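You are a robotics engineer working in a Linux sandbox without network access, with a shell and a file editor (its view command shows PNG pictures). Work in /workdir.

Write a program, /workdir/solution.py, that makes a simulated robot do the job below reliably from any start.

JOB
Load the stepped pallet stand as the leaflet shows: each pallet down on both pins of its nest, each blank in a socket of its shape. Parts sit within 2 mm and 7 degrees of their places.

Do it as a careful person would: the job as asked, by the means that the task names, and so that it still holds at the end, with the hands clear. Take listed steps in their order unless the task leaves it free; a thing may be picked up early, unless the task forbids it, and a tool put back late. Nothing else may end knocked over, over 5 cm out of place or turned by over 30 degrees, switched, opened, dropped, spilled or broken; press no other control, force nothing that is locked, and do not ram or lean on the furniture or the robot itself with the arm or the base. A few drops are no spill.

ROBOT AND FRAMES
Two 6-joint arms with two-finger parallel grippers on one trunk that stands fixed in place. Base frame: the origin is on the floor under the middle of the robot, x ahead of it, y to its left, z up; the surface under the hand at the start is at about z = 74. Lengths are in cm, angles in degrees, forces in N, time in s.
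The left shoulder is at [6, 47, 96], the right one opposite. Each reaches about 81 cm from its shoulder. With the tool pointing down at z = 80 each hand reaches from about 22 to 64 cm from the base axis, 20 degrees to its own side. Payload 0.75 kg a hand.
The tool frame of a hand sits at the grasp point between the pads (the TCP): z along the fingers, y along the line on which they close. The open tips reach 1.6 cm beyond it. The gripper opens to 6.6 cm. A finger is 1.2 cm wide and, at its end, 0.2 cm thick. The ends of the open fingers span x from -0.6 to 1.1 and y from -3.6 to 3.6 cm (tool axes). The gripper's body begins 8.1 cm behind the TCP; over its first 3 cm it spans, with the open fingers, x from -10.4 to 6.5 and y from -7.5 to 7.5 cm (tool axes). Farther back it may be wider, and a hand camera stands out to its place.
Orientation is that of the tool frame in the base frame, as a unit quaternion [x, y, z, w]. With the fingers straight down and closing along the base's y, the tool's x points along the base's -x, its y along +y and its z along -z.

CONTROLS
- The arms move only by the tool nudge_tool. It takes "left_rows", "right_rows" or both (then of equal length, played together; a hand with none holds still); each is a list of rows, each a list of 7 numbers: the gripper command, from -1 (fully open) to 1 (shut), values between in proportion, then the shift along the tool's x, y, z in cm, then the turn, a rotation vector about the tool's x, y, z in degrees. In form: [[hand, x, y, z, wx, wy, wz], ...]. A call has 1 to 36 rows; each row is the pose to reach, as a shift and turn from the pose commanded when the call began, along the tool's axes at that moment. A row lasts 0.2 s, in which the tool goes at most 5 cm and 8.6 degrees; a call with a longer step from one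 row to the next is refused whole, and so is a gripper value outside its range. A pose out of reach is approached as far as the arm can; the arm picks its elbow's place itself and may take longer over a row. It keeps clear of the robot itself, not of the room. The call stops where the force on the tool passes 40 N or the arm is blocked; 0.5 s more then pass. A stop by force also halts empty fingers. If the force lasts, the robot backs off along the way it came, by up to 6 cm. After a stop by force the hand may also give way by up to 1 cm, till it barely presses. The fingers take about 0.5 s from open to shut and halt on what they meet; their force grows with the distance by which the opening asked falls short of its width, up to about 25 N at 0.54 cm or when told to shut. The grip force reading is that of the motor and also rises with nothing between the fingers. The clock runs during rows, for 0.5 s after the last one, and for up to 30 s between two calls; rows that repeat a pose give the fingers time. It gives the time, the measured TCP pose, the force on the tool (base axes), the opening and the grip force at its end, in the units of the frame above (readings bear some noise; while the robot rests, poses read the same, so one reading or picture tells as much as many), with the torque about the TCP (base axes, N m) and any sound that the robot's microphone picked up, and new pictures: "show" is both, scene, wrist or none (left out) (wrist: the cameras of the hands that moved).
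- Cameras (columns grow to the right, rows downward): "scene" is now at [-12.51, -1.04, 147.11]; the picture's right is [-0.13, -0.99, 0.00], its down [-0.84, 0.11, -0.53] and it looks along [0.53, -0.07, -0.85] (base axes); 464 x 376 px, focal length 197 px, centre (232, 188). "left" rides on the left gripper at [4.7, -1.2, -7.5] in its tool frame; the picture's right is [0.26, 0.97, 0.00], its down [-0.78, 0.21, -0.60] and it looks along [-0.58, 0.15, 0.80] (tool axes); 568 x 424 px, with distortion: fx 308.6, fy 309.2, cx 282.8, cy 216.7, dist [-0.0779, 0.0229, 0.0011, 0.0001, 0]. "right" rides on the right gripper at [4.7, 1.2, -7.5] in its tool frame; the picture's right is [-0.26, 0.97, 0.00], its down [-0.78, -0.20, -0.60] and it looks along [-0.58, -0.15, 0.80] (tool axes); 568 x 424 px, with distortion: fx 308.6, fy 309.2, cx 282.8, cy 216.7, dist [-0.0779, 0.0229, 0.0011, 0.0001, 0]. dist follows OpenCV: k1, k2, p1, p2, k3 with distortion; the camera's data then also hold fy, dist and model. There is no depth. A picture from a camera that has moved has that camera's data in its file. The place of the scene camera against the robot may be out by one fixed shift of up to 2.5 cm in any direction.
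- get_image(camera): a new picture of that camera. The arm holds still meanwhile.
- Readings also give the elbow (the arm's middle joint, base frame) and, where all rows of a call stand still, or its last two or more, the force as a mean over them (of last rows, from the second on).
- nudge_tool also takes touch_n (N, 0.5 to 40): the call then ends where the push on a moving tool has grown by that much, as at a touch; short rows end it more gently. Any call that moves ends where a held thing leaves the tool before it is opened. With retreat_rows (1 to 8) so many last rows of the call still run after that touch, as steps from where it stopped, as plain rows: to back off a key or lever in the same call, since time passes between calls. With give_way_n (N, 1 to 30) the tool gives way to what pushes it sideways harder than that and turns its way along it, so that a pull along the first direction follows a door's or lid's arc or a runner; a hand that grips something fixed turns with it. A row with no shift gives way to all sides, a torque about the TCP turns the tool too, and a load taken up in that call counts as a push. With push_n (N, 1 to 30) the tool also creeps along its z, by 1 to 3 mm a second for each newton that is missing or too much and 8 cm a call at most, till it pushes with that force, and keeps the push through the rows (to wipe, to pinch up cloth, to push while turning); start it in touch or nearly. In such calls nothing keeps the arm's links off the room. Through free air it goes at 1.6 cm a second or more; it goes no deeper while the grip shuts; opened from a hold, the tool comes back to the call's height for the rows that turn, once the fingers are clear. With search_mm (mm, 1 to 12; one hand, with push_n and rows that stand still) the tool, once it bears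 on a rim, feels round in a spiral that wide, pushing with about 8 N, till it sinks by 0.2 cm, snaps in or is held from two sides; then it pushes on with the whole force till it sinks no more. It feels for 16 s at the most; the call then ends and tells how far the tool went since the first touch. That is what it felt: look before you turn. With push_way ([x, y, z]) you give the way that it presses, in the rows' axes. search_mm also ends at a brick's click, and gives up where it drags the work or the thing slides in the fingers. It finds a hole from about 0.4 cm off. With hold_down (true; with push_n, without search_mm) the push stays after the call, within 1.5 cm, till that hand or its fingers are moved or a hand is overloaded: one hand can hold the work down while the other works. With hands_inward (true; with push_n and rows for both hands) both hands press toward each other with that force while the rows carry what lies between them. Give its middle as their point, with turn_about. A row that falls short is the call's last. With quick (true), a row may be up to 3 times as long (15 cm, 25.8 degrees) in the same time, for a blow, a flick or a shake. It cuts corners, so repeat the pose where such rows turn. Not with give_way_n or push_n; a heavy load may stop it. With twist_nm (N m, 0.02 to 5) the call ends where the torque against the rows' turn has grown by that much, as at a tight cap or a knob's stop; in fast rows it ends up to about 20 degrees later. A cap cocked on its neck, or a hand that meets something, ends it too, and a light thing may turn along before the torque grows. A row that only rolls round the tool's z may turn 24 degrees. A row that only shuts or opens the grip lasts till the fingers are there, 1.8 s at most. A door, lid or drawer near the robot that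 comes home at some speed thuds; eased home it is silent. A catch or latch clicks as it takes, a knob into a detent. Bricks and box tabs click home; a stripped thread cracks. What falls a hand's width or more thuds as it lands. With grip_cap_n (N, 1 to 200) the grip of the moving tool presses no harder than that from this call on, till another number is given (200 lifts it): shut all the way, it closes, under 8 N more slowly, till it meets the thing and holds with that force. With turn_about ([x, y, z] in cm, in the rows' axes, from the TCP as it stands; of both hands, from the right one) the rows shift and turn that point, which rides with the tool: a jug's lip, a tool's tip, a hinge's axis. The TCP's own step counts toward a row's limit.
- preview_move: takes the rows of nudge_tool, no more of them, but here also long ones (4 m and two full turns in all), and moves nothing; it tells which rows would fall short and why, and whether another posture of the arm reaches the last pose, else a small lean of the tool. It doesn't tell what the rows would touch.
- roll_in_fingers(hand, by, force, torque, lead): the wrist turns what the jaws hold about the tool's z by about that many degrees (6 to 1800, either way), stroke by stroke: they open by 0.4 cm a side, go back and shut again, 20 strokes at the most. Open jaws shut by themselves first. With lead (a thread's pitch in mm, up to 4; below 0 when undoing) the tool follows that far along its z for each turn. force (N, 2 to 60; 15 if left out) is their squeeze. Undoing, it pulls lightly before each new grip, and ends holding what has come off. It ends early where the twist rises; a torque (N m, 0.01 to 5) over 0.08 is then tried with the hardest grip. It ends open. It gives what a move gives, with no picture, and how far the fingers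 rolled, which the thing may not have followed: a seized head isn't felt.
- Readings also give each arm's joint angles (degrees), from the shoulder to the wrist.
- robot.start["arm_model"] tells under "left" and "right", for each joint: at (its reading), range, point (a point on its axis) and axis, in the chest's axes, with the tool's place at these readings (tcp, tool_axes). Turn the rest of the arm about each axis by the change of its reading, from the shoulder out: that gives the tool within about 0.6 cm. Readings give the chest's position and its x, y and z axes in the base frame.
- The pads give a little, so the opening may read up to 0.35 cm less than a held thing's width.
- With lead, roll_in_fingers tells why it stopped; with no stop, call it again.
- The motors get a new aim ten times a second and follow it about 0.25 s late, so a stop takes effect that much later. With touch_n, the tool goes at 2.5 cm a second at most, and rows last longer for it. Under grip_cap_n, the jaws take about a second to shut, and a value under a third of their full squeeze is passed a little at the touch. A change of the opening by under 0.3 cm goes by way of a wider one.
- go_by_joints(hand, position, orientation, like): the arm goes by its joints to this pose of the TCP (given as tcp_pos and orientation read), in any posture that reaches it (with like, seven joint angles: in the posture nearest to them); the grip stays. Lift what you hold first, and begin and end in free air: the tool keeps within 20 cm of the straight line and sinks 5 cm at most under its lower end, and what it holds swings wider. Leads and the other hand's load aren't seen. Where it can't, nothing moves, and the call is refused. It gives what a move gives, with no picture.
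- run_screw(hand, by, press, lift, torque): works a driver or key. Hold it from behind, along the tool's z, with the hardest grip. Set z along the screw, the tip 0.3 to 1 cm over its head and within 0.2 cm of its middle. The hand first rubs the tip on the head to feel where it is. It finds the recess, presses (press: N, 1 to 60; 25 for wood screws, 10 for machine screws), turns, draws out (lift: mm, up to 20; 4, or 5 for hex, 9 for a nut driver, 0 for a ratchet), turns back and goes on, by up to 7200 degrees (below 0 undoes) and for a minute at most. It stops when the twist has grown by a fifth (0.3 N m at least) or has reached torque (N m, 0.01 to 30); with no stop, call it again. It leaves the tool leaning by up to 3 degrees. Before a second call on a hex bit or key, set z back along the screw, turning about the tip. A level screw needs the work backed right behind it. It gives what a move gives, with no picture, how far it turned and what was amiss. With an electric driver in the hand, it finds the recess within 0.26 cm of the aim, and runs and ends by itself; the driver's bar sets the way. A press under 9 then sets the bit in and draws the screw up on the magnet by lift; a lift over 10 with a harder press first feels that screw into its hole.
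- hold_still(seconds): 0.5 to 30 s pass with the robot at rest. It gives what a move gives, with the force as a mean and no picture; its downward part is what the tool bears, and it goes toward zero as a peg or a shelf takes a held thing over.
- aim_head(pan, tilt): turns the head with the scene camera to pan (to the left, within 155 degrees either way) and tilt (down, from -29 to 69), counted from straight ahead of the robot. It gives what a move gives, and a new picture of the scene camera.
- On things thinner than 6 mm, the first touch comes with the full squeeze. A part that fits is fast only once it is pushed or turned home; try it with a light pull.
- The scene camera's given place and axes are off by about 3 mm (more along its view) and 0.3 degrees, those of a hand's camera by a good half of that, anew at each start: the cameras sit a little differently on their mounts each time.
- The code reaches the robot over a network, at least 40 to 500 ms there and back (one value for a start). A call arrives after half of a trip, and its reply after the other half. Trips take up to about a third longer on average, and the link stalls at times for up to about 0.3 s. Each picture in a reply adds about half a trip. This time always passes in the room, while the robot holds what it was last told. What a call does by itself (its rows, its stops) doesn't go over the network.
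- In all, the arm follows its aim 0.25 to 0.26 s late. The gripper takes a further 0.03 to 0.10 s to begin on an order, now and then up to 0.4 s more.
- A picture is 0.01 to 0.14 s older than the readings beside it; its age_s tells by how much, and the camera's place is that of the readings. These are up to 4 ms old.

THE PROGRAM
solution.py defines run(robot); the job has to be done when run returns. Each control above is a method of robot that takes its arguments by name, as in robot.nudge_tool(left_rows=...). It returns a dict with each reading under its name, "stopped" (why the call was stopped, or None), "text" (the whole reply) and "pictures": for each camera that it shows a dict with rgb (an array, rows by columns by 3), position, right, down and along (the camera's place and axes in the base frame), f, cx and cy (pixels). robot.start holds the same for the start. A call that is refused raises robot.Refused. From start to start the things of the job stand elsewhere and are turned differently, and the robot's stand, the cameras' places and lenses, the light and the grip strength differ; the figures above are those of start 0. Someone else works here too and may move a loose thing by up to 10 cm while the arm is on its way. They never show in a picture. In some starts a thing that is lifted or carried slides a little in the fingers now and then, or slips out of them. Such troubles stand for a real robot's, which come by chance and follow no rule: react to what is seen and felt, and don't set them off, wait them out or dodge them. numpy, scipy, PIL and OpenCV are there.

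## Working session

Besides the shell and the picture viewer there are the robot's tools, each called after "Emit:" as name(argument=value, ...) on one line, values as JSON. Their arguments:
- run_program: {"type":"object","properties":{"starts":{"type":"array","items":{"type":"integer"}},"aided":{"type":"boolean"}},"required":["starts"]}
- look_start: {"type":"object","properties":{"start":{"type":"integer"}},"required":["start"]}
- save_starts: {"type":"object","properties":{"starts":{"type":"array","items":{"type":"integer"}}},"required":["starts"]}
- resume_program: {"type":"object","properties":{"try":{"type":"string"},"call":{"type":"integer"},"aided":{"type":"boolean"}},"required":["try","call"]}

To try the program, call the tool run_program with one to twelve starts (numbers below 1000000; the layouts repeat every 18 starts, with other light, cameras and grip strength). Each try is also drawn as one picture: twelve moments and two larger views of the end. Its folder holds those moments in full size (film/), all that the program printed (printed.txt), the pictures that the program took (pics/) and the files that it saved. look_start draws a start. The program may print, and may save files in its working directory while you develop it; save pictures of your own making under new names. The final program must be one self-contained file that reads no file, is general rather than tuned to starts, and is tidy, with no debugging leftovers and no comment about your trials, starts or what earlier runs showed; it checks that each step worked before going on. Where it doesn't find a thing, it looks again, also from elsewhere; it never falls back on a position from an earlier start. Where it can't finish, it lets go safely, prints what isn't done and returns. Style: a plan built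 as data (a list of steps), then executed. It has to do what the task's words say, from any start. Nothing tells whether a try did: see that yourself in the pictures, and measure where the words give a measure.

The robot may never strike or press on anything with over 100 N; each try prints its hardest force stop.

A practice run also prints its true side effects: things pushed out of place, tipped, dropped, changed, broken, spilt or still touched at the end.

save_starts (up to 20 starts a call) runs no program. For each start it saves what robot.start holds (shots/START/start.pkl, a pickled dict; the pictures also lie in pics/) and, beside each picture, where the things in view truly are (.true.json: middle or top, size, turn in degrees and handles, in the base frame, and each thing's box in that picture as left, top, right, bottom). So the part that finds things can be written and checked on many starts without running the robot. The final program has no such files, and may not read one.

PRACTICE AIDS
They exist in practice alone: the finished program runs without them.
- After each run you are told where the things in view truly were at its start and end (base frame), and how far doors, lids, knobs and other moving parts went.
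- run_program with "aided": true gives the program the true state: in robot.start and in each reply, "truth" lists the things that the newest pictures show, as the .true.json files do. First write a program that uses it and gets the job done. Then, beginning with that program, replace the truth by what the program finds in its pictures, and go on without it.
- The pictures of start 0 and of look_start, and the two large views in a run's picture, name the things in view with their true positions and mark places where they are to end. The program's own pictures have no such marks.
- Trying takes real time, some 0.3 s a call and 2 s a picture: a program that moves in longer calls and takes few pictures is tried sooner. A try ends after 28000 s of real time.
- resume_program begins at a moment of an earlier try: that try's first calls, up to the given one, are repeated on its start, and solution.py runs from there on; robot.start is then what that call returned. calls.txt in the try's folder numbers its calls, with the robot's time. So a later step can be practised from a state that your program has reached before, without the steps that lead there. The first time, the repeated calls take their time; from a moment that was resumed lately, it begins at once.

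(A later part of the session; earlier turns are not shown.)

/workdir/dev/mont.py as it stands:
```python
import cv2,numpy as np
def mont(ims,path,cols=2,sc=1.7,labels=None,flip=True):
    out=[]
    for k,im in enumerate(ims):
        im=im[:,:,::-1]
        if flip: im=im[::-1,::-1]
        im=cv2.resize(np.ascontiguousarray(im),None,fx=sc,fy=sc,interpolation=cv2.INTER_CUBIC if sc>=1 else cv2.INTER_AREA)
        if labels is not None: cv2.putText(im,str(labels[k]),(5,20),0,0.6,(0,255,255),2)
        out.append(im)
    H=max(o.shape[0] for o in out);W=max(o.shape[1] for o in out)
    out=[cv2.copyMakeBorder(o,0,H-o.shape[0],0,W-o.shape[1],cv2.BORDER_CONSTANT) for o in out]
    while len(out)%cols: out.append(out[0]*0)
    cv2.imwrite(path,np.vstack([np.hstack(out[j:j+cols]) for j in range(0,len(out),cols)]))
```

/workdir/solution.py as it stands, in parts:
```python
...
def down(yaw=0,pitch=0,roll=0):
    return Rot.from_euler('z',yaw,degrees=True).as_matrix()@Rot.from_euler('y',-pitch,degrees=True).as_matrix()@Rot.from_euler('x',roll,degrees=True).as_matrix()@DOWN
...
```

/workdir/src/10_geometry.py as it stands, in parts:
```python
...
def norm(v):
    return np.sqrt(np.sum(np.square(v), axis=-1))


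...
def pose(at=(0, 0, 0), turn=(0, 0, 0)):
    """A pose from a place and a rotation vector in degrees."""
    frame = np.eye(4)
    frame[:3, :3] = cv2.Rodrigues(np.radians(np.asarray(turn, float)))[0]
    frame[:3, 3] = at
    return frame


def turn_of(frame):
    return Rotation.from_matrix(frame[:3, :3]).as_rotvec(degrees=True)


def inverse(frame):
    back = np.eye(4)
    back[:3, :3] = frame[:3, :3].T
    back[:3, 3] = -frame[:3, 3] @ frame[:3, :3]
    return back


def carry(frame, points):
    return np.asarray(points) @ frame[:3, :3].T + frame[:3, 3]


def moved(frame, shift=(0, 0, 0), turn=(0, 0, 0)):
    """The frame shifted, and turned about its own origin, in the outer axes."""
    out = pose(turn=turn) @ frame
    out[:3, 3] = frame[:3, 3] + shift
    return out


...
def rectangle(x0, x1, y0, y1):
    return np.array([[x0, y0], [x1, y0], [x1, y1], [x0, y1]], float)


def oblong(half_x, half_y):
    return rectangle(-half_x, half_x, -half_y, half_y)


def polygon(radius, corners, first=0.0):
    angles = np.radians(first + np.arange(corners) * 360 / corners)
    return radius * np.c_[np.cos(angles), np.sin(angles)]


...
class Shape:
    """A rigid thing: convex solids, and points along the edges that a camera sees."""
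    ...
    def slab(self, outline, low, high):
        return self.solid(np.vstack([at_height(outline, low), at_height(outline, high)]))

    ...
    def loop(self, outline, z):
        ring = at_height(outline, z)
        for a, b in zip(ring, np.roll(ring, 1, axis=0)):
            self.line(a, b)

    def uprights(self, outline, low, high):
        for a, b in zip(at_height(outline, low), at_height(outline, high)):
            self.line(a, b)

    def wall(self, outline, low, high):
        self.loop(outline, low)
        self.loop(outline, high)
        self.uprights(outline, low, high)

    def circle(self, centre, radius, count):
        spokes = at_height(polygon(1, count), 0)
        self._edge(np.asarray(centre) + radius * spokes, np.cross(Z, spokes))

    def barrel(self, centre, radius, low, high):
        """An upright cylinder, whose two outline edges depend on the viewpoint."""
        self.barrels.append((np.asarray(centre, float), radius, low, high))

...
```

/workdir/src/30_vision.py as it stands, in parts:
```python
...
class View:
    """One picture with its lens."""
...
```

View /workdir/pics/a.png

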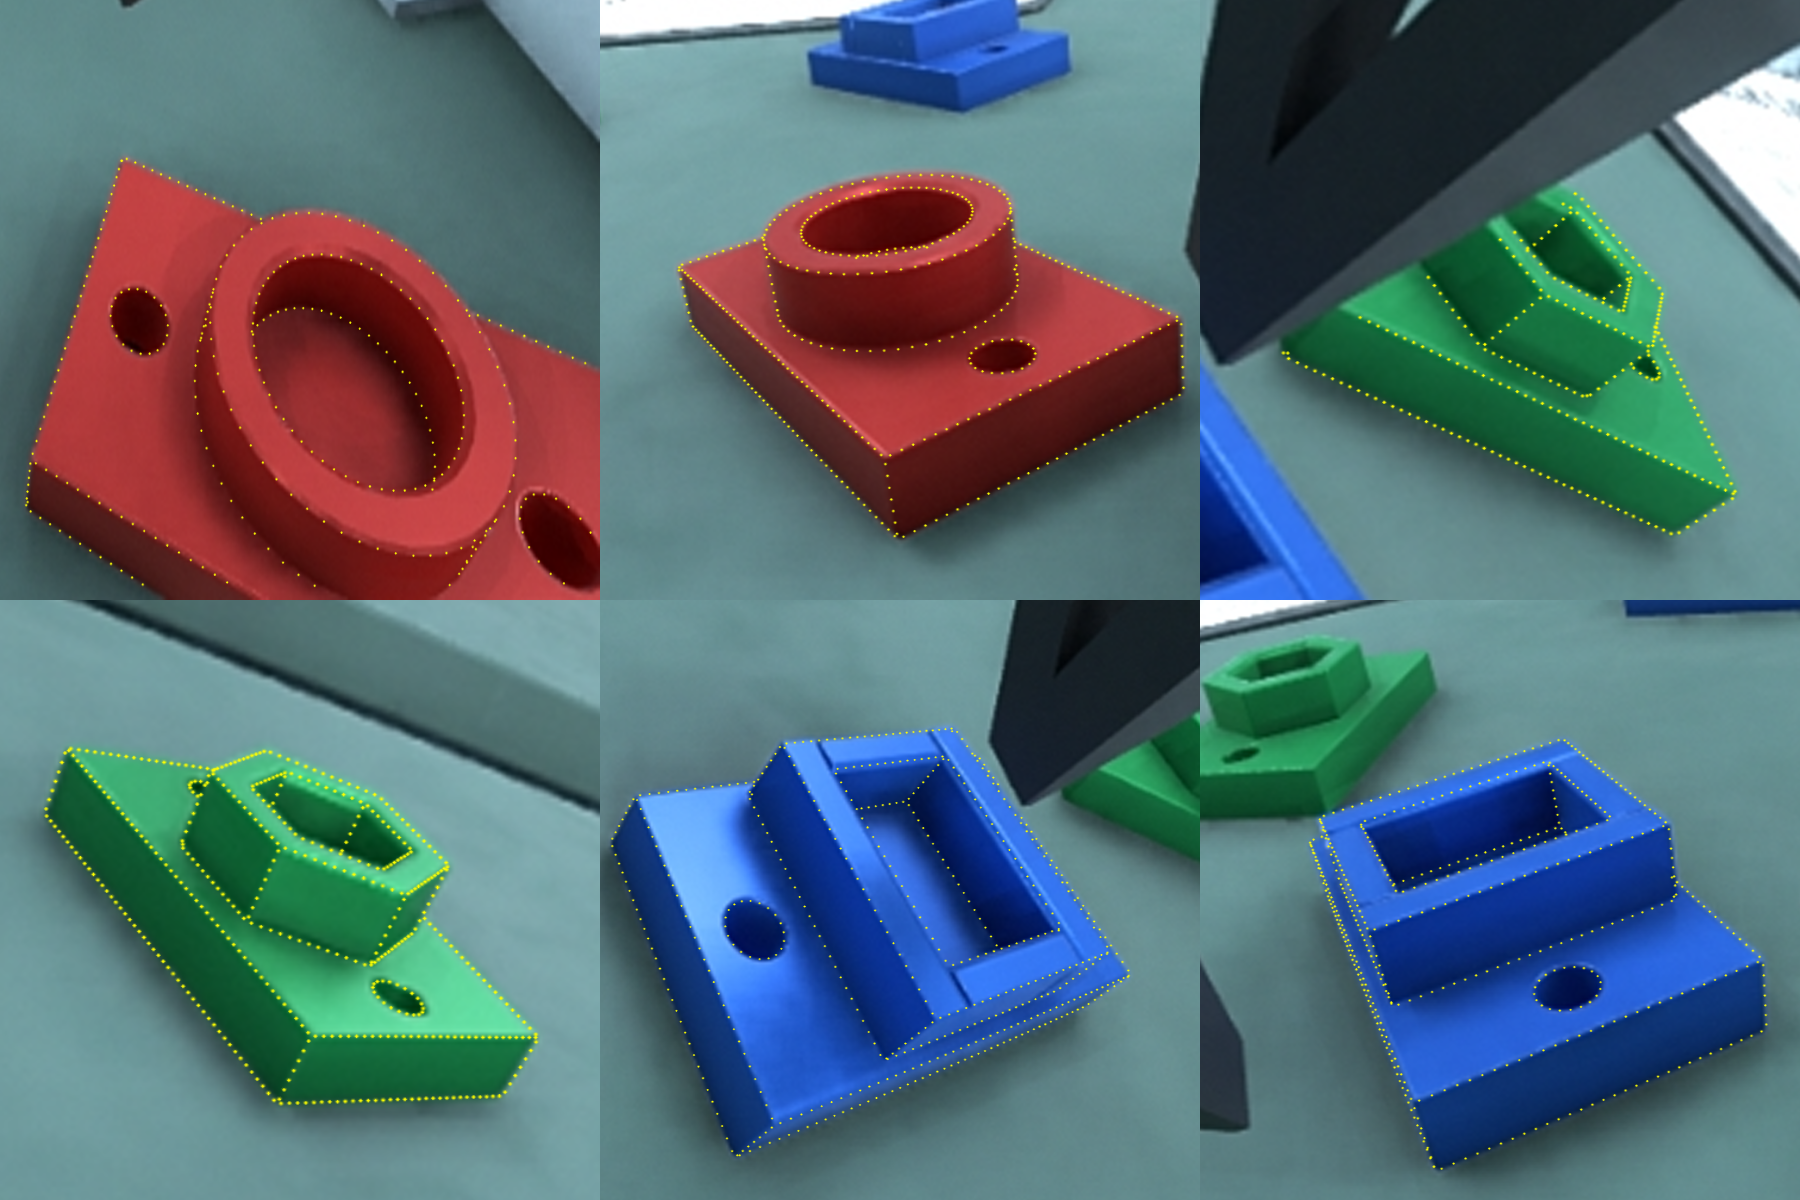

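```bash
cd /workdir; cat > src/20_models.py <<'E'
# ------------------------------------------------------------------ the things of the job

ROW_PITCH, ROW_RISE, COLUMN_PITCH, LOWEST_STEP = 8.2, 3.0, 10.0, 1.8
NEST_HEIGHT, PIN_OFFSET, PIN_HEIGHT = 1.8, 2.7, 1.4
PLATE, PALLET_HEIGHT, BLANK_HEIGHT = 1.2, 2.4, 3.4
NESTS = [(row, column) for row in range(3) for column in range(3)]


def nest_pose(row, column):
    """The top of a nest in the stand's frame: x up the steps, z up from the bench."""
    return pose(((row - 1) * ROW_PITCH, (1 - column) * COLUMN_PITCH,
                 LOWEST_STEP + row * ROW_RISE + NEST_HEIGHT))


SCREWS = np.array([((row - 1) * ROW_PITCH, y, LOWEST_STEP + row * ROW_RISE + 0.03)
                   for row in range(3) for y in (14.1, 5, -5, -14.1)])


def stand_shape():
    shape = Shape(0.3)
    for screw in SCREWS:
        shape.circle(screw, 0.43, 20)
    for row in range(3):
        x, z = (row - 1) * ROW_PITCH, LOWEST_STEP + row * ROW_RISE
        tread = rectangle(x - 4.28, x + (3.78 if row == 2 else 4.4), -15.19, 15.19)
        shape.slab(tread, 0, z).loop(tread, z)
    for nest in NESTS:
        *middle, top = nest_pose(*nest)[:3, 3]
        foot, floor = top - NEST_HEIGHT, top - 1.22
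        block, groove = oblong(3.48, 2.09) + middle, oblong(0.81, 2.09) + middle
        shape.slab(block, foot, floor).loop(block, foot)
        shape.uprights(block, foot, top)
        shape.loop(groove, floor)
        shape.uprights(groove, floor, top)
        for end in (-1, 1):
            pad = rectangle(end * 0.81, end * 3.48, -2.09, 2.09) + middle
            pin = np.add(middle, (end * PIN_OFFSET, 0))
            shape.slab(pad, foot, top - 0.02).loop(pad, top - 0.02)
            shape.slab(polygon(0.39, 6) + pin, top, top + 1.1).barrel(pin, 0.39, top, top + 0.9)
            shape.circle((*pin, top), 0.39, 12)
            shape.circle((*pin, top + PIN_HEIGHT), 0.23, 8)
    return shape


def pallet_shape(outer, inner):
    """A plate with two holes and a socket; x runs through the holes."""
    shape = Shape(0.15)
    plate, top = PLATE - 0.04, PALLET_HEIGHT - 0.05
    shape.slab(oblong(3.59, 2.29), 0.02, plate).wall(oblong(3.59, 2.29), 0.02, plate)
    for end in (-1, 1):
        shape.circle((end * PIN_OFFSET, 0, plate), 0.425, 24)
    for k in range(len(outer)):
        shape.slab(np.array([outer[k - 1], outer[k], inner[k], inner[k - 1]]), plate - 0.1, top)
    if len(outer) > 6:
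        for radius, z in itertools.product((norm(outer[0]), norm(inner[0] + inner[1]) / 2), (plate, top)):
            shape.circle((0, 0, z), radius, 60)
        shape.barrel((0, 0), norm(outer[0]), plate, top)
    else:
        shape.wall(outer, plate, top)
        shape.wall(inner, plate, top)
    return shape


STAND = stand_shape()
PALLETS = {"red": pallet_shape(polygon(1.83, 16), polygon(1.3, 16)),
           "green": pallet_shape(polygon(1.94, 6), polygon(1.32, 6)),
           "blue": pallet_shape(oblong(1.79, 2.07), oblong(1.16, 1.55))}
E
cat > src/40_arm.py <<'E'
# ------------------------------------------------------------------ the arms

FINGERS_DOWN = pose(turn=(0, 180, 0))


class Linkage:
    """The joints of one arm, counted the same way round on both sides."""

    def __init__(self, model, chest):
        points, at = np.array(model["point"]) + chest, model["at"]
        upper = points[3] - points[1]
        self.shoulder = points[1]
        self.upper, self.fore = norm(upper), norm(points[5] - points[3])
        self.hand = norm(np.array(model["tcp"]) + chest - points[5])
        ahead = np.cross(model["axis"][1], Z)
        self.crank = np.degrees(np.arctan2(upper @ ahead, upper[2])) - at[1]
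        self.low, self.high = np.delete(np.array(model["range"]), 2, axis=0).T

    def links(self, q):
        """The frames of the six joints and of the tool."""
        steps = (pose(self.shoulder, q[0] * Z), pose(turn=(q[1] + self.crank) * Y),
                 pose(self.upper * Z, (q[2] - self.crank) * Y), pose(turn=q[3] * Z),
                 pose(self.fore * Z, q[4] * Y), pose(turn=q[5] * Z), pose(self.hand * Z))
        return list(itertools.accumulate(steps, np.matmul))

    def tool(self, q):
        return self.links(q)[-1]

    def angles(self, tools):
        """Joint angles for tool poses, with the elbow up and the wrist bent down."""
        out = tools[..., :3, 3] - self.hand * tools[..., :3, 2] - self.shoulder
        span = norm(out)
        swing = np.arctan2(out[..., 1], out[..., 0])
        cosine = (span ** 2 - self.upper ** 2 - self.fore ** 2) / (2 * self.upper * self.fore)
        elbow = np.arccos(np.clip(cosine, -1, 1))
        lean = (np.arctan2(norm(out[..., :2]), out[..., 2])
                - np.arctan2(self.fore * np.sin(elbow), self.upper + self.fore * np.cos(elbow)))
        side = np.stack([-np.sin(swing), np.cos(swing), 0 * swing], axis=-1)
        along = np.cross(side, Z) * np.sin(lean + elbow)[..., None] + Z * np.cos(lean + elbow)[..., None]
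        wrist = np.stack([np.cross(side, along), side, along], axis=-2) @ tools[..., :3, :3]
        q = np.stack([swing, lean, elbow, np.arctan2(wrist[..., 1, 2], wrist[..., 0, 2]),
                      np.arccos(np.clip(wrist[..., 2, 2], -1, 1)),
                      np.arctan2(wrist[..., 2, 1], -wrist[..., 2, 0])], axis=-1)
        return np.degrees(q) + [0, -self.crank, self.crank, 0, 0, 0]

    def leeway(self, tools):
        """Degrees left to the nearest joint stop, straight elbow or straight wrist."""
        q = self.angles(tools)
        low = np.maximum(self.low, [-120, -90, self.crank + 8, -100, 12, -180])
        high = np.minimum(self.high, [120, 180, 165, 100, 180, 180])
        return np.minimum(q - low, high - q).min(axis=-1)
E
cat > dev/t.py <<'E'
from lib import *
L=pickle.load(open('runs/003_start0/log.pkl','rb'));s=pickle.load(open('shots/0/start.pkl','rb'))
for side in('left','right'):
    K=Linkage(s['arm_model'][side],np.array(s['chest position']));print(K.__dict__)
    for k in ([0] if side=='left' else [1,3,8,10,14,17,26]):
        o=L[k]['o'];T=pose(o[side+'_tcp_pos'],Rotation.from_quat(o[side+'_orientation']).as_rotvec(degrees=True))
        q=K.angles(T);print(k,q,o[side+'_joint angles'],np.abs(K.tool(q)-T).max().round(6))
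        if side=='right':
            v=View(o['pictures']['right']);M=inverse(T)@v.read;print('   mount',M[:3,3],turn_of(M))
E
python3 dev/t.py
```

```text
{'shoulder': array([ 6.  , 47.  , 96.02]), 'upper': np.float64(30.581502579173577), 'fore': np.float64(30.002374905997026), 'hand': np.float64(19.9729166623205), 'crank': np.float64(11.221147488103007), 'low': array([-175., -104.,    2., -175., -105., -175.]), 'high': array([175.,  70., 178., 175., 126., 175.])}
0 [-26.75 -16.86 110.03  -0.36  86.77 -26.5 ] [26.8, -16.9, 0.0, 110.0, 0.4, 86.9, 26.5] 0.0
{'shoulder': array([  6.  , -47.  ,  96.02]), 'upper': np.float64(30.58229062709333), 'fore': np.float64(29.994442818628915), 'hand': np.float64(19.981451398734766), 'crank': np.float64(11.229490305975517), 'low': array([-175., -104.,    2., -175., -105., -175.]), 'high': array([175.,  70., 178., 175., 126., 175.])}
1 [11.64 17.09 76.65 -5.23 62.66 13.19] [11.6, 17.1, 0.0, 76.5, -5.1, 62.8, 12.9] 0.0
   mount [ 4.64  1.18 -7.54] [-25.7  -33.23 100.73]
3 [ 10.92  56.8   14.18   3.84 125.59  12.47] [10.9, 56.9, 0.0, 14.0, 3.8, 125.7, 12.4] 0.0
   mount [ 4.69  1.22 -7.57] [-25.65 -33.49 100.76]
8 [30.42 14.13 96.64 -2.65 65.37 91.24] [30.4, 14.1, 0.0, 96.7, -2.6, 65.3, 91.2] 0.0
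   mount [ 4.65  1.26 -7.54] [-25.71 -33.36 100.81]
10 [  -8.8     9.02  111.44   12.94   57.37 -105.84] [-8.8, 9.0, 0.0, 111.5, 12.9, 57.3, -105.9] 0.0
   mount [ 4.77  1.19 -7.53] [-25.68 -33.34 100.71]
14 [ 44.77  67.68  14.87   3.6  104.59  37.98] [44.7, 68.7, 0.0, 12.8, 3.6, 105.7, 38.0] 0.0
   mount [ 4.66  1.19 -7.57] [-25.62 -33.39 100.73]
17 [57.41 71.94 13.19 -2.99 99.71 31.46] [57.4, 70.8, 0.0, 15.5, -2.9, 98.5, 31.4] 0.0
   mount [ 4.7   1.19 -7.52] [-25.72 -33.28 100.77]
26 [-19.55  70.12  25.43  28.57  65.68 -47.24] [-19.5, 70.1, 0.0, 25.5, 28.5, 65.7, -47.3] 0.0
   mount [ 4.7   1.2  -7.53] [-25.66 -33.34 100.73]
```

```bash
cd /workdir; cat > dev/exp2.py <<'E'
import pickle,time
LOG=[]
def rd(o,side): return pose(o[side+'_tcp_pos'],Rotation.from_quat(o[side+'_orientation']).as_rotvec(degrees=True))
class A:
    def __init__(s,robot,side):
        s.r=robot;s.side=side;s.aim=rd(robot.start,side);s.g=-1;s.K=Linkage(robot.start['arm_model'][side],np.array(robot.start['chest position']))
    def play(s,path,show='none',tag=''):
        rows=[]
        for T in path:
            D=inverse(s.aim)@T;rows.append([float(v) for v in (s.g,*D[:3,3],*turn_of(D))])
        t=time.time();o=s.r.nudge_tool(**{s.side+'_rows':rows},show=show);s.aim=path[-1]
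        if o['stopped'] or 'out of reach' in o['text']: print(o['text']);s.aim=rd(o,s.side)
        LOG.append(dict(tag=tag,side=s.side,aim=s.aim,g=s.g,o=o,dt=time.time()-t,n=len(rows),wall=time.time()))
        return o
    def go(s,T,show='none',tag='',hold=1):
        d,w=gap(s.aim,T);n=int(max(1,np.ceil(norm(d)/4),np.ceil(norm(w)/8)))
        return s.play([moved(s.aim,d*i/n,w*i/n) for i in range(1,n+1)]+[T]*hold,show,tag)
def run(robot):
    a=A(robot,'right');l=A(robot,'left');rng=np.random.default_rng(0)
    l.go(pose((30,35,105))@FINGERS_DOWN)
    def P(p,yaw,tilt): return pose(p,tilt)@pose(turn=yaw*Z)@FINGERS_DOWN
    views=[P((38,-35,97),0,(0,t,0)) for t in (-10,0,5,10,20,30,10,5,0)]+[P((38,-33,97),0,(t,0,0)) for t in (20,8,0,-8,-20,0)]
    views+=[P((42,-45,97),y,(0,0,0)) for y in (45,90)]+[P((52,-38,97),150,(0,0,0)),P((52,-38,97),150,(0,-20,0)),P((25,-60,95),60,(0,0,0)),P((25,-35,90),0,(0,0,0)),P((35,-5,92),-70,(0,0,0)),P((50,-10,92),-100,(0,-10,0))]
    for T in views:
        if a.K.leeway(T)>2:a.go(T,'wrist','view',2)
    T0=P((42,-30,93),0,(0,0,0));a.go(T0);q0=a.K.angles(T0)
    for d in (-3,0,3,0): a.go(a.K.tool(q0+d*np.array([1,1,-1,1,1,1])),'wrist' if d==0 else 'none','hyst',2)
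    for d in (-1.5,-1.2,-.9,-.6,-.3,0,.3,.6,.9,1.0,1.1,1.2,1.2,1.2,.9,.6,.3,0,-.3,-.6,-.9,-1.2): a.play([a.K.tool(q0+d*np.array([1,1,-1,2,2,2]))],tag='ramp')
    for k in range(6):
        q=q0+rng.normal(size=6)*.7
        a.play([a.K.tool(q+np.array([1,1,-1,2,2,2])*m) for m in (1,-.8,.65,-.5,.4,-.3,.2,-.1,0)],tag='dither')
    a.go(P((42,-30,100),0,(0,0,0)));a.go(P((60,-33,97),0,(0,-30,0)))
    for g in (-1,-.4,0.1,.35,1): a.g=g;a.go(a.aim,'wrist','finger',3)
    pickle.dump(LOG,open('log.pkl','wb'))
E
cat src/*.py dev/exp2.py > solution.py
```

```text
(no output)
```

Emit:
run_program(starts=[0,18], aided=true)

```text
start 0: the program ran to its end; ended at 118 s after 64 calls; force stops 0; side effects: none; picture: runs/004_start0/film.png
truly, at the start (base frame, cm): blue pallet middle [28.8, -2.8, 75.2], turned -103.0 degrees; small aluminium block middle [68.4, -58.8, 75.7], turned 47.0 degrees; red pallet middle [26.7, -13.5, 75.2], turned -78.0 degrees; round brass blank middle [60.7, -56.0, 75.7], turned 29.0 degrees; green pallet middle [30.7, 10.7, 75.2], turned -89.0 degrees; hexagon steel blank middle [57.4, -74.6, 75.7], turned 29.0 degrees; green pallet middle [42.5, 16.5, 75.2], turned -153.0 degrees; hexagon steel blank middle [41.2, -66.5, 76.1], turned -78.0 degrees; blue pallet middle [43.0, 2.3, 75.2], turned -72.0 degrees; small aluminium block middle [39.8, -86.0, 75.7], turned 153.0 degrees; red pallet middle [44.0, -12.0, 75.2], turned 144.0 degrees; round brass blank middle [61.6, -43.8, 75.7], turned 109.0 degrees; red pallet middle [65.3, -30.2, 75.2], turned -15.0 degrees; round brass blank middle [30.1, -84.6, 75.7], turned 149.0 degrees; green pallet middle [53.2, 7.2, 75.2], turned -107.0 degrees; hexagon steel blank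 middle [25.0, -48.6, 75.7], turned 175.0 degrees
truly, at the end (base frame, cm): blue pallet middle [28.8, -2.8, 75.2], turned -103.0 degrees; small aluminium block middle [68.4, -58.8, 75.7], turned 47.0 degrees; red pallet middle [26.7, -13.5, 75.2], turned -78.0 degrees; round brass blank middle [60.7, -56.0, 75.7], turned 29.0 degrees; green pallet middle [30.7, 10.7, 75.2], turned -89.0 degrees; hexagon steel blank middle [57.4, -74.6, 75.7], turned 29.0 degrees; green pallet middle [42.5, 16.5, 75.2], turned -153.0 degrees; hexagon steel blank middle [41.2, -66.5, 76.1], turned -78.0 degrees; blue pallet middle [43.0, 2.3, 75.2], turned -72.0 degrees; small aluminium block middle [39.8, -86.0, 75.7], turned 153.0 degrees; red pallet middle [44.0, -12.0, 75.2], turned 144.0 degrees; round brass blank middle [61.6, -43.8, 75.7], turned 109.0 degrees; red pallet middle [65.3, -30.2, 75.2], turned -15.0 degrees; green pallet middle [53.2, 7.2, 75.2], turned -107.0 degrees; hexagon steel blank middle [25.0, -48.6, 75.7], turned 175.0 degrees; blue pallet middle [60.1, -6.2, 75.2], turned 153.0 degrees

start 18: the program ran to its end; ended at 96 s after 64 calls; force stops 0; side effects: none; picture: runs/004_start18/film.png
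truly, at the start (base frame, cm): blue pallet middle [28.8, -2.8, 75.2], turned -103.0 degrees; red pallet middle [26.7, -13.5, 75.2], turned -78.0 degrees; green pallet middle [30.7, 10.7, 75.2], turned -89.0 degrees; hexagon steel blank middle [57.4, -74.6, 75.7], turned 29.0 degrees; green pallet middle [42.5, 16.5, 75.2], turned -153.0 degrees; hexagon steel blank middle [41.2, -66.5, 76.1], turned -78.0 degrees; blue pallet middle [43.0, 2.3, 75.2], turned -72.0 degrees; small aluminium block middle [39.8, -86.0, 75.7], turned 153.0 degrees; red pallet middle [44.0, -12.0, 75.2], turned 144.0 degrees; round brass blank middle [61.6, -43.8, 75.7], turned 109.0 degrees; red pallet middle [65.3, -30.2, 75.2], turned -15.0 degrees; round brass blank middle [30.1, -84.6, 75.7], turned 149.0 degrees; green pallet middle [53.2, 7.2, 75.2], turned -107.0 degrees; hexagon steel blank middle [25.0, -48.6, 75.7], turned 175.0 degrees; blue pallet middle [60.1, -6.2, 75.2], turned 153.0 degrees; small aluminium block middle [66.7, -45.2, 75.7], turned 105.0 degrees
truly, at the end (base frame, cm): blue pallet middle [28.8, -2.8, 75.2], turned -103.0 degrees; small aluminium block middle [68.4, -58.8, 75.7], turned 47.0 degrees; red pallet middle [26.7, -13.5, 75.2], turned -78.0 degrees; green pallet middle [30.7, 10.7, 75.2], turned -89.0 degrees; hexagon steel blank middle [57.4, -74.6, 75.7], turned 29.0 degrees; green pallet middle [42.5, 16.5, 75.2], turned -153.0 degrees; hexagon steel blank middle [41.2, -66.5, 76.1], turned -78.0 degrees; blue pallet middle [43.0, 2.3, 75.2], turned -72.0 degrees; small aluminium block middle [39.8, -86.0, 75.7], turned 153.0 degrees; red pallet middle [44.0, -12.0, 75.2], turned 144.0 degrees; round brass blank middle [61.6, -43.8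, 75.7], turned 109.0 degrees; red pallet middle [65.3, -30.2, 75.2], turned -15.0 degrees; green pallet middle [53.2, 7.2, 75.2], turned -107.0 degrees; hexagon steel blank middle [25.0, -48.6, 75.7], turned 175.0 degrees; blue pallet middle [60.1, -6.2, 75.2], turned 153.0 degrees; small aluminium block middle [66.7, -45.2, 75.7], turned 105.0 degrees
```

```bash
cd /workdir; ls runs; cat > dev/an2.py <<'E'
from lib import *
s=pickle.load(open('shots/0/start.pkl','rb'));K=Linkage(s['arm_model']['right'],np.array(s['chest position']))
def rd(o,side='right'): return pose(o[side+'_tcp_pos'],Rotation.from_quat(o[side+'_orientation']).as_rotvec(degrees=True))
for f in sorted(glob.glob('runs/*/log.pkl'))[-2:]:
    L=pickle.load(open(f,'rb'));print(f,L[0]['wall']%10000,L[-1]['wall']%10000)
    t=0
    for l in L[1:]:
        o=l['o'];q=np.delete(o['right_joint angles'],2)
        if l['tag'] in('ramp','dither','hyst') and (f.endswith('start0/log.pkl') or l['tag']!='ramp'):print(l['tag'],l['n'],'%.1f %.1f'%(o['time']-t,l['dt']),q,q-K.angles(l['aim']),gap(l['aim'],rd(o))[0])
        t=o['time']
E
python3 dev/an2.py
```

```text
002_start9
003_start0
004_start0
004_start18
runs/004_start0/log.pkl 6941.224319458008 7108.89702296257
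hyst 3 1.4 1.4 [ 22.4   9.9 102.5  -2.5  65.7  22.2] [ 0.12  1.07 -0.55  0.5   0.58 -0.08] [-0.05  0.27 -0.44]
hyst 3 1.5 3.1 [ 25.3  11.6 100.4  -0.2  68.   25.3] [ 0.02 -0.23  0.35 -0.2  -0.12  0.02] [-0.1  -0.1  -0.05]
hyst 3 1.7 1.5 [28.3 14.5 97.7  2.8 70.6 27.9] [ 0.02 -0.33  0.65 -0.2  -0.52 -0.38] [-0.12 -0.15 -0.13]
hyst 3 1.6 2.3 [ 25.5  12.6 100.3   0.2  67.9  25.4] [ 0.22  0.77  0.25  0.2  -0.22  0.12] [-0.17  0.16 -0.68]
ramp 1 1.2 1.2 [ 24.   11.4 101.2  -2.6  65.5  22.4] [ 0.22  1.07 -0.35  0.4   0.38  0.12] [-0.14  0.26 -0.61]
ramp 1 1.1 1.5 [ 24.   11.4 101.3  -2.4  65.5  22.7] [-0.08  0.77  0.05  0.   -0.22 -0.18] [ 0.03 -0.04 -0.54]
ramp 1 1.2 1.0 [ 24.3  11.3 101.3  -2.   66.1  23.4] [-0.08  0.37  0.35 -0.2  -0.22 -0.08] [-0.04 -0.11 -0.47]
ramp 1 1.1 1.0 [ 24.7  11.3 101.1  -1.3  66.6  24. ] [ 0.02  0.07  0.45 -0.1  -0.32 -0.08] [-0.11 -0.06 -0.32]
ramp 1 1.1 0.9 [ 24.7  11.4 100.7  -0.6  67.4  24.2] [-0.28 -0.13  0.35  0.   -0.12 -0.48] [-0.05 -0.17 -0.05]
ramp 1 1.2 0.9 [ 25.2  11.7 100.2   0.   68.2  25.1] [-0.08 -0.13  0.15  0.    0.08 -0.18] [-0.06 -0.08  0.01]
ramp 1 1.1 1.6 [ 25.4  11.9 100.    0.4  68.7  25.6] [-0.18 -0.23  0.25 -0.2  -0.02 -0.28] [-0.08 -0.22 -0.02]
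ramp 1 1.1 1.0 [ 25.7  12.  100.    1.2  69.   26.1] [-0.18 -0.43  0.55  0.   -0.32 -0.38] [-0.09 -0.14 -0.  ]
ramp 1 1.1 0.9 [25.9 12.5 99.4  1.8 70.  26.6] [-0.28 -0.23  0.25  0.    0.08 -0.48] [-0.06 -0.24 -0.03]
ramp 1 1.1 0.9 [26.2 12.6 99.4  1.8 70.1 26.8] [-0.08 -0.23  0.35 -0.2  -0.02 -0.48] [-0.04 -0.19  0.01]
ramp 1 1.1 1.0 [26.2 12.6 99.3  2.2 70.2 27.2] [-0.18 -0.33  0.35  0.   -0.12 -0.28] [-0.05 -0.18  0.07]
ramp 1 1.1 1.6 [26.5 12.6 99.2  2.2 70.5 27.5] [ 0.02 -0.43  0.35 -0.2  -0.02 -0.18] [-0.12 -0.13  0.1 ]
ramp 1 1.1 0.9 [26.5 12.7 99.1  2.2 70.6 27.5] [ 0.02 -0.33  0.25 -0.2   0.08 -0.18] [-0.1  -0.11  0.13]
ramp 1 1.2 1.1 [26.5 12.7 99.   2.2 70.6 27.5] [ 0.02 -0.33  0.15 -0.2   0.08 -0.18] [-0.08 -0.09  0.14]
ramp 1 1.1 0.9 [26.5 12.7 99.   1.8 70.3 27.2] [ 0.32 -0.03 -0.15  0.    0.38  0.12] [-0.14  0.18  0.06]
ramp 1 1.2 1.0 [26.1 12.7 99.   1.5 69.9 26.4] [ 0.22  0.27 -0.45  0.3   0.58 -0.08] [-0.08  0.27  0.02]
ramp 1 1.0 1.3 [25.8 12.7 99.3  0.9 69.  25.7] [ 0.22  0.57 -0.45  0.3   0.28 -0.18] [-0.02  0.26 -0.2 ]
ramp 1 1.2 0.8 [25.6 12.7 99.6  0.3 68.5 25.3] [ 0.32  0.87 -0.45  0.3   0.38  0.02] [-0.04  0.31 -0.38]
ramp 1 1.1 0.8 [25.3 12.6 99.8 -0.3 68.1 24.7] [ 0.32  1.07 -0.55  0.3   0.58  0.02] [-0.06  0.3  -0.45]
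ramp 1 1.1 0.8 [ 25.   12.3 100.   -0.9  67.7  24.1] [ 0.32  1.07 -0.65  0.3   0.78  0.02] [-0.08  0.28 -0.43]
ramp 1 1.1 1.0 [ 24.5  11.9 100.3  -1.3  66.7  23.3] [ 0.12  0.97 -0.65  0.5   0.38 -0.18] [ 0.04  0.24 -0.38]
ramp 1 1.1 1.6 [ 24.2  11.8 100.4  -1.9  66.5  22.8] [ 0.12  1.17 -0.85  0.5   0.78 -0.08] [ 0.01  0.29 -0.46]
dither 9 2.7 2.2 [ 25.4  12.  100.4   0.2  67.8  25.2] [ 0.03  0.26 -0.1   0.13  0.05 -0.33] [ 0.03  0.07 -0.1 ]
dither 9 2.6 2.2 [26.2 12.5 99.5 -0.8 68.2 25.3] [ 0.01  0.01 -0.06  0.09  0.52 -0.01] [-0.17 -0.04 -0.03]
dither 9 2.7 2.7 [23.7 12.5 99.  -0.5 67.8 25.1] [ 0.05  0.82 -0.18  0.01  0.06  0.04] [ 0.06  0.02 -0.49]
dither 9 2.7 2.1 [25.7 12.9 99.5  1.1 67.9 25.5] [ 0.13  0.34 -0.46  0.14  0.24 -0.02] [ 0.08  0.16 -0.03]
dither 9 2.7 2.9 [26.  12.7 99.3 -0.5 68.1 25.4] [ 0.09  0.81 -0.23  0.15  0.3  -0.03] [-0.09  0.1  -0.46]
dither 9 2.6 2.2 [24.5 12.6 99.6  0.6 68.3 25.2] [-0.07  0.92 -0.34  0.22  0.03 -0.33] [ 0.11  0.07 -0.49]
runs/004_start18/log.pkl 6941.050186634064 7093.675603628159
hyst 3 1.2 1.9 [ 22.3  10.  102.3  -2.8  65.7  22.3] [ 0.02  1.17 -0.75  0.2   0.58  0.02] [ 0.14  0.1  -0.42]
hyst 3 1.2 3.2 [ 25.2  11.4 100.8   0.   67.6  24.9] [-0.08 -0.43  0.75  0.   -0.52 -0.38] [-0.14 -0.15 -0.06]
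hyst 3 1.3 1.2 [28.4 14.5 97.4  3.  71.1 28.3] [ 0.12 -0.33  0.35 -0.   -0.02  0.02] [-0.16 -0.    0.09]
hyst 3 1.2 2.9 [25.2 12.9 99.5  0.3 68.7 25.3] [-0.08  1.07 -0.55  0.3   0.58  0.02] [ 0.05  0.09 -0.48]
dither 9 2.4 2.4 [ 25.3  11.9 100.3  -0.1  67.9  25.7] [-0.07  0.16 -0.2  -0.17  0.15  0.17] [ 0.08 -0.07 -0.02]
dither 9 2.5 2.0 [26.2 12.5 99.5 -0.7 67.8 25.3] [ 0.01  0.01 -0.06  0.19  0.12 -0.01] [-0.01  0.06 -0.01]
dither 9 2.4 2.0 [23.7 12.5 98.9 -0.4 67.9 25. ] [ 0.05  0.83 -0.28  0.11  0.16 -0.06] [ 0.02  0.11 -0.44]
dither 9 2.4 2.6 [25.7 12.8 99.6  1.  67.8 25.4] [ 0.13  0.24 -0.36  0.04  0.15 -0.12] [0.04 0.12 0.01]
dither 9 2.4 2.1 [25.9 12.7 99.4 -0.7 68.  25.6] [-0.01  0.81 -0.13 -0.05  0.2   0.17] [-0.   -0.07 -0.5 ]
dither 9 2.5 2.3 [24.5 12.4 99.6  0.4 68.4 25.5] [-0.07  0.72 -0.34  0.02  0.13 -0.03] [ 0.12  0.05 -0.35]
```

```bash
cd /workdir; cat > dev/an3.py <<'E'
from lib import *
s=pickle.load(open('shots/0/start.pkl','rb'));K=Linkage(s['arm_model']['right'],np.array(s['chest position']))
def rd(o,side='right'): return pose(o[side+'_tcp_pos'],Rotation.from_quat(o[side+'_orientation']).as_rotvec(degrees=True))
OUT={}
for f in sorted(glob.glob('runs/004*/log.pkl')):
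    L=[l for l in pickle.load(open(f,'rb')) if l['tag'] in('view','hyst') and l['o'].get('pictures')]
    dark=np.max([l['o']['pictures']['right']['rgb'].max(2) for l in L],0)<110
    dark=cv2.dilate(cv2.morphologyEx(dark.astype(np.uint8),cv2.MORPH_CLOSE,np.ones((9,9))),np.ones((7,7)))
    S=pose((42.8,-35.3,74));print(f);out=[]
    Ms=[inverse(rd(l['o']))@View(l['o']['pictures']['right']).read for l in L]
    M=pose(np.mean([m[:3,3] for m in Ms],0),np.mean([turn_of(m) for m in Ms],0));print(M[:3,3],turn_of(M),np.std([m[:3,3] for m in Ms],0),np.std([turn_of(m) for m in Ms],0))
    for l in L:
        v=View(l['o']['pictures']['right']);v.free=dark==0;g=inverse(v.read)@S
        fs=[v.fit(STAND,pose(turn=(a,b,0))@g,[2]*3+[4]*3,(12,6,3,2)) for a,b in((0,0),(2,2),(-2,2),(2,-2),(-2,-2))]
        ft=max(fs,key=lambda f:f.share)
        Tt=S@inverse(ft.pose)@inverse(M);Tr=v.read@inverse(M)
        print('%.2f'%ft.share,K.angles(Tr).round(0),*gap(Tr,Tt),K.angles(Tt)-K.angles(Tr))
        out.append((ft,v.read,rd(l['o']),l['aim'],l['o']['right_joint angles']))
    OUT[f]=(M,[(o[0].pose,o[0].share)+o[1:] for o in out])
pickle.dump(OUT,open('dev/an3.pkl','wb'))
E
time python3 dev/an3.py
```

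```text
runs/004_start0/log.pkl
[ 4.68  1.23 -7.54] [-25.66 -33.4  100.78] [0.03 0.03 0.02] [0.06 0.05 0.05]
0.84 [ 23.  -7. 115.  -4.  62.  25.] [0.14 0.13 0.26] [ 2.13 -0.91  0.45] [-0.97 -0.84  0.53  2.07 -1.45 -2.02]
0.83 [ 21.  -1. 108.   0.  73.  20.] [0.19 0.18 0.22] [ 2.32 -0.98  0.34] [-0.92 -0.76  0.5   1.97 -1.43 -1.88]
0.83 [ 20.   2. 105.   2.  77.  19.] [0.23 0.16 0.15] [ 2.44 -1.01  0.25] [-0.97 -0.69  0.53  1.96 -1.51 -1.87]
0.82 [ 19.   5. 102.   3.  83.  18.] [0.21 0.17 0.15] [ 2.5  -1.03  0.19] [-0.92 -0.72  0.56  1.89 -1.47 -1.78]
0.83 [17. 11. 95.  6. 93. 16.] [0.26 0.16 0.05] [ 2.69 -1.02  0.05] [-0.93 -0.58  0.53  1.85 -1.5  -1.77]
0.83 [ 16.  18.  88.   8. 103.  15.] [ 0.23  0.12 -0.05] [ 2.86 -1.13 -0.13] [-0.93 -0.64  0.73  1.76 -1.69 -1.78]
0.83 [ 18.   6. 101.   4.  83.  18.] [0.23 0.16 0.14] [ 2.5  -1.01  0.17] [-0.94 -0.66  0.51  1.9  -1.43 -1.81]
0.83 [ 19.   3. 104.   2.  78.  19.] [0.24 0.17 0.17] [ 2.45 -0.97  0.26] [-0.96 -0.66  0.46  1.96 -1.41 -1.88]
0.83 [ 21.  -0. 108.   0.  73.  21.] [0.2  0.16 0.2 ] [ 2.32 -1.01  0.32] [-0.94 -0.76  0.55  1.95 -1.49 -1.89]
0.83 [ 13.  -2. 113.  21.  67.   4.] [ 0.4  -0.09  0.44] [ 2.   -1.71 -0.29] [-1.19 -0.73  0.48  2.06 -1.17 -2.19]
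0.83 [ 19.  -1. 110.   8.  69.  16.] [0.27 0.1  0.32] [ 2.24 -1.24  0.11] [-1.01 -0.75  0.52  2.02 -1.37 -1.99]
0.83 [ 23.   0. 107.   0.  73.  23.] [0.16 0.19 0.21] [ 2.35 -0.89  0.31] [-0.86 -0.8   0.58  1.94 -1.49 -1.78]
0.83 [ 27.   3. 105.  -7.  76.  29.] [0.08 0.23 0.09] [ 2.47 -0.52  0.48] [-0.81 -0.81  0.64  1.93 -1.59 -1.72]
0.84 [ 33.   7. 101. -16.  83.  36.] [-0.05  0.25 -0.09] [ 2.57 -0.    0.61] [-0.67 -0.86  0.75  1.86 -1.73 -1.5 ]
0.82 [ 24.   2. 106.  -0.  73.  24.] [0.15 0.18 0.21] [ 2.39 -0.87  0.33] [-0.88 -0.84  0.62  1.95 -1.52 -1.81]
0.79 [  3.   3. 104.   0.  73. -42.] [ 0.24 -0.06  0.19] [ 1.8  -1.4   0.31] [-1.08 -0.61  0.41  1.84 -1.25 -1.95]
0.75 [  3.   3. 104.   0.  73. -87.] [ 0.25 -0.14  0.19] [ 1.68 -1.37  0.31] [-1.14 -0.56  0.35  1.71 -1.21 -1.97]
0.73 [  11.   23.   76.    0.   82. -139.] [ 0.22 -0.19  0.14] [ 1.78 -1.24  0.59] [-0.93 -0.76  0.94  1.56 -1.7  -1.78]
0.73 [  13.   12.   95.   -5.   55. -135.] [ 0.22 -0.25  0.3 ] [ 1.3  -1.2   0.32] [-0.93 -0.67  0.64  1.62 -1.52 -1.73]
0.75 [-35. -20. 132.   1.  68. -95.] [ 0.24 -0.51  0.24] [ 0.41 -2.06  0.13] [-2.01 -0.19 -0.29  1.71 -0.87 -2.81]
0.78 [ 32. -16. 140.   0.  56.  32.] [0.13 0.36 0.28] [ 2.23 -0.5  -0.09] [-0.87 -0.87  0.16  1.99 -0.86 -1.89]
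0.73 [ 55.  33.  68.  -0.  79. 125.] [0.01 0.29 0.16] [2.41 0.16 0.51] [-0.42 -0.97  1.39  1.56 -2.29 -1.25]
0.76 [ 42.  43.  51.  -7.  79. 143.] [0.1  0.07 0.11] [ 2.07 -0.34  0.82] [-0.52 -1.36  2.33  1.46 -2.75 -1.19]
0.82 [ 25.  12. 100.  -0.  68.  25.] [0.17 0.14 0.17] [ 2.3  -0.89  0.17] [-0.78 -0.81  0.84  1.88 -1.78 -1.68]
0.82 [ 25.  13. 100.   0.  68.  25.] [0.18 0.17 0.17] [ 2.29 -0.85  0.15] [-0.74 -0.75  0.74  1.87 -1.71 -1.65]
runs/004_start18/log.pkl
[ 4.72  1.29 -7.54] [-25.65 -33.45 100.76] [0.03 0.04 0.01] [0.07 0.08 0.05]
0.82 [ 23.  -6. 115.  -4.  62.  25.] [-0.13  0.06  0.66] [ 1.99 -0.89  0.5 ] [-0.8  -1.56  0.51  1.9  -0.63 -1.91]
0.81 [ 21.  -1. 109.  -0.  72.  21.] [-0.05  0.16  0.62] [ 2.17 -1.03  0.41] [-0.71 -1.41  0.46  1.78 -0.76 -1.67]
0.80 [ 20.   2. 105.   2.  77.  19.] [-0.    0.13  0.6 ] [ 2.24 -1.07  0.37] [-0.77 -1.34  0.43  1.74 -0.76 -1.69]
0.81 [ 19.   5. 102.   3.  83.  18.] [0.07 0.13 0.6 ] [ 2.35 -1.04  0.32] [-0.83 -1.2   0.27  1.73 -0.67 -1.71]
0.82 [17. 11. 95.  6. 93. 17.] [0.18 0.1  0.55] [ 2.62 -1.05  0.22] [-0.94 -0.99  0.1   1.73 -0.66 -1.81]
0.81 [ 16.  18.  89.   8. 102.  16.] [0.24 0.08 0.45] [ 2.83 -1.14  0.05] [-0.95 -0.9   0.13  1.68 -0.82 -1.81]
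0.80 [ 19.   6. 101.   3.  83.  18.] [0.07 0.15 0.59] [ 2.37 -1.05  0.31] [-0.8  -1.19  0.28  1.74 -0.71 -1.68]
0.80 [ 19.   3. 105.   2.  78.  19.] [0.06 0.12 0.63] [ 2.27 -1.05  0.37] [-0.84 -1.26  0.28  1.75 -0.68 -1.76]
0.81 [ 20.   0. 108.   0.  73.  21.] [-0.04  0.12  0.63] [ 2.17 -1.02  0.4 ] [-0.77 -1.4   0.45  1.78 -0.72 -1.72]
0.81 [ 13.  -2. 112.  21.  67.   5.] [ 0.15 -0.21  0.84] [ 1.81 -1.81 -0.21] [-1.2  -1.52  0.53  1.7  -0.55 -1.89]
0.81 [ 19.  -1. 110.   8.  69.  16.] [0.03 0.02 0.71] [ 2.05 -1.28  0.17] [-0.89 -1.41  0.47  1.76 -0.67 -1.73]
0.81 [ 24.   0. 107.   0.  72.  24.] [-0.06  0.16  0.64] [ 2.18 -0.93  0.41] [-0.68 -1.4   0.44  1.75 -0.74 -1.61]
0.81 [ 27.   3. 105.  -7.  76.  29.] [-0.14  0.25  0.52] [ 2.35 -0.52  0.59] [-0.55 -1.35  0.45  1.83 -0.81 -1.6 ]
0.82 [ 33.   7. 101. -17.  84.  37.] [-0.27  0.33  0.29] [2.5  0.05 0.75] [-0.36 -1.31  0.6   1.87 -1.04 -1.49]
0.80 [ 24.   2. 106.  -0.  73.  24.] [-0.06  0.15  0.63] [ 2.24 -0.92  0.43] [-0.7  -1.41  0.48  1.78 -0.77 -1.67]
0.78 [  3.   3. 105.   0.  73. -42.] [ 0.05 -0.32  0.63] [ 1.71 -1.57  0.37] [-1.44 -1.29  0.37  1.75 -0.68 -2.33]
0.76 [  3.   3. 105.   0.  73. -87.] [ 0.17 -0.49  0.65] [ 1.71 -1.56  0.35] [-1.72 -1.09  0.09  1.75 -0.59 -2.58]
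0.73 [  11.   23.   76.    0.   81. -139.] [ 0.45 -0.46  0.56] [ 1.97 -1.25  0.71] [-1.39 -0.54 -0.2   1.76 -0.8  -2.37]
0.73 [  13.   12.   96.   -5.   54. -135.] [ 0.29 -0.5   0.79] [ 1.45 -1.23  0.47] [-1.4  -0.94  0.06  2.08 -0.77 -2.57]
0.73 [-34. -20. 132.   1.  67. -95.] [ 0.08 -0.78  0.66] [ 0.47 -2.29  0.23] [-2.96 -0.57 -0.83  1.91 -0.09 -3.89]
0.77 [ 32. -16. 140.  -0.  56.  33.] [-0.09  0.32  0.68] [ 2.13 -0.51  0.03] [-0.55 -1.78  0.03  1.84  0.2  -1.58]
0.78 [ 55.  33.  68.  -1.  79. 125.] [0.01 0.45 0.54] [2.37 0.31 0.61] [-0.35 -0.77  0.29  1.66 -1.29 -1.29]
0.77 [ 42.  44.  50.  -7.  79. 143.] [0.12 0.19 0.53] [ 2.1  -0.15  0.95] [-0.51 -1.09  1.01  1.65 -1.6  -1.42]
0.82 [ 25.  11. 101.  -0.  68.  25.] [-0.07  0.08  0.59] [ 2.22 -0.91  0.32] [-0.68 -1.5   0.95  1.8  -1.18 -1.69]
0.82 [25. 13. 99.  0. 69. 25.] [-0.04  0.11  0.61] [ 2.24 -0.93  0.3 ] [-0.65 -1.48  0.89  1.78 -1.16 -1.64]
real	0m25.361s
user	0m48.535s
sys	0m1.359s
```

```bash
cd /workdir; cat > dev/an4.py <<'E'
from lib import *
s=pickle.load(open('shots/0/start.pkl','rb'));K=Linkage(s['arm_model']['right'],np.array(s['chest position']))
OUT=pickle.load(open('dev/an3.pkl','rb'))
def lever(q):
    F=K.links(q);g=[]
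    el,wr,hd=F[2][:3,3],F[4][:3,3],carry(F[6],[0,0,-10])
    ax=[F[0][:3,2],F[1][:3,1],F[2][:3,1],F[3][:3,2],F[4][:3,1],F[5][:3,2]]
    m=[(el,.8,2),(wr,.8,3),(hd,.9,5)]
    return np.array([sum(w*np.cross(p-F[j][:3,3],-Z)@ax[j] for p,w,n in m if j<n) for j in range(6)])/50
for f,(M,obs) in OUT.items():
  for sag in(1e-3,2):
    def model(x,read):
        q=K.angles(read@inverse(M));return K.tool(q+x[:6]+np.r_[0,x[16:20],0]*lever(q))@M@pose(x[6:9],x[9:12])
    def res(x,pr=False):
        S=pose(np.array((42.8,-35.3,74))+x[12:15],x[15]*Z);r=[]
        for fit,sh,read,*_ in obs:
            r.append(np.r_[gap(model(x,read)@inverse(M),S@inverse(fit)@inverse(M))])
        r=np.array(r)
        if pr:print('rms',np.sqrt((r**2).mean(0)).round(3),np.abs(r).max(0))
        return np.r_[(r/[.03,.03,.03,.06,.06,.06]).ravel(),x/np.r_[[2]*6,[.2]*3,[.2]*3,2,2,.3,5,[sag]*4]]
    x=least_squares(res,np.zeros(20)).x;print(f,x[:6],x[6:12],x[12:16],x[16:]);res(x,True)
  if 'start0' in f:
    L=pickle.load(open('runs/003_start0/log.pkl','rb'));S=pose(np.array((42.8,-35.3,74))+x[12:15],x[15]*Z)
    for k in range(3,13):
        v=View(L[k]['o']['pictures']['right']);v.free=cv2.erode((v.rgb.max(2)>70).astype(np.uint8),np.ones((5,5)))>0;g=inverse(model(x,v.read))@S
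        ft=max([v.fit(STAND,pose(turn=(a,b,0))@g,[2]*3+[4]*3,(12,6,3,2)) for a,b in((0,0),(2,2),(-2,2),(2,-2),(-2,-2))],key=lambda f:f.share)
        print(k,'%.2f'%ft.share,ft.count,*gap(model(x,v.read)@inverse(M),S@inverse(ft.pose)@inverse(M)),K.angles(S@inverse(ft.pose)@inverse(M))-K.angles(model(x,v.read)@inverse(M)))
E
time python3 dev/an4.py
```

```text
runs/004_start0/log.pkl [-0.31  0.27 -0.53  1.7  -1.37 -1.47] [ 0.02  0.05 -0.09  0.08  0.18  0.11] [0.38 0.53 0.01 0.32] [-0. -0. -0. -0.]
rms [0.02 0.01 0.02 0.03 0.05 0.02] [0.05 0.03 0.05 0.07 0.15 0.04]
runs/004_start0/log.pkl [-0.31  0.28 -0.54  1.7  -1.38 -1.47] [ 0.02  0.06 -0.11  0.08  0.18  0.12] [0.38 0.53 0.03 0.32] [-0.    0.   -0.5  -0.49]
rms [0.02 0.01 0.02 0.03 0.04 0.02] [0.05 0.03 0.05 0.06 0.15 0.05]
3 0.76 629 [0.94 0.2  1.85] [ 0.8  -3.6   0.01] [-0.02 -1.97  0.    0.02 -1.71 -0.19]
4 0.81 1547 [-1.08 -0.28 -0.82] [-0.65  2.26  0.01] [ 0.03 -0.13  2.54 -0.03 -0.07  0.01]
5 0.84 1464 [0.   0.02 0.03] [ 0.01  0.03 -0.03] [ 0.02  0.02 -0.09  0.02  0.1   0.05]
6 0.81 1435 [-0.02  0.02  0.01] [-0.04  0.01  0.01] [ 0.06 -0.01 -0.01 -0.04  0.04  0.06]
7 0.75 1724 [0.02 0.02 0.  ] [-0.02  0.02  0.02] [ 0.01  0.06 -0.07  0.    0.04 -0.02]
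8 0.80 1806 [ 0.02  0.01 -0.01] [ 0.02 -0.01 -0.03] [-0.    0.03 -0.03  0.   -0.02  0.03]
9 0.77 1380 [-0.02  0.02  0.01] [-0.03 -0.03 -0.02] [ 0.05 -0.06  0.06 -0.05 -0.03  0.09]
10 0.69 1820 [-0.04  0.01 -0.07] [ 0.11 -0.05 -0.03] [-0.05 -0.02  0.2   0.17 -0.18 -0.15]
11 0.81 838 [-0.06 -0.   -0.03] [ 0.03 -0.25  0.06] [ 0.04 -0.21  0.41 -0.05 -0.44 -0.  ]
12 0.76 2181 [ 0.02  0.04 -0.02] [-0.05 -0.02 -0.02] [ 0.05  0.09 -0.1  -0.06  0.02  0.09]
runs/004_start18/log.pkl [-0.36  0.31 -0.53  1.74 -1.42 -1.6 ] [ 0.03  0.05 -0.53  0.01  0.06  0.02] [ 0.37  0.6  -0.08  0.3 ] [ 0. -0.  0. -0.]
rms [0.02 0.02 0.02 0.04 0.05 0.03] [0.05 0.05 0.04 0.09 0.16 0.08]
runs/004_start18/log.pkl [-0.36  0.29 -0.49  1.74 -1.42 -1.6 ] [ 0.03  0.06 -0.54  0.    0.06  0.02] [ 0.37  0.6  -0.07  0.3 ] [ 0.01 -0.05  0.01 -0.16]
rms [0.02 0.02 0.02 0.04 0.05 0.03] [0.05 0.06 0.04 0.09 0.16 0.08]
real	0m14.432s
user	0m19.218s
sys	0m0.369s
```

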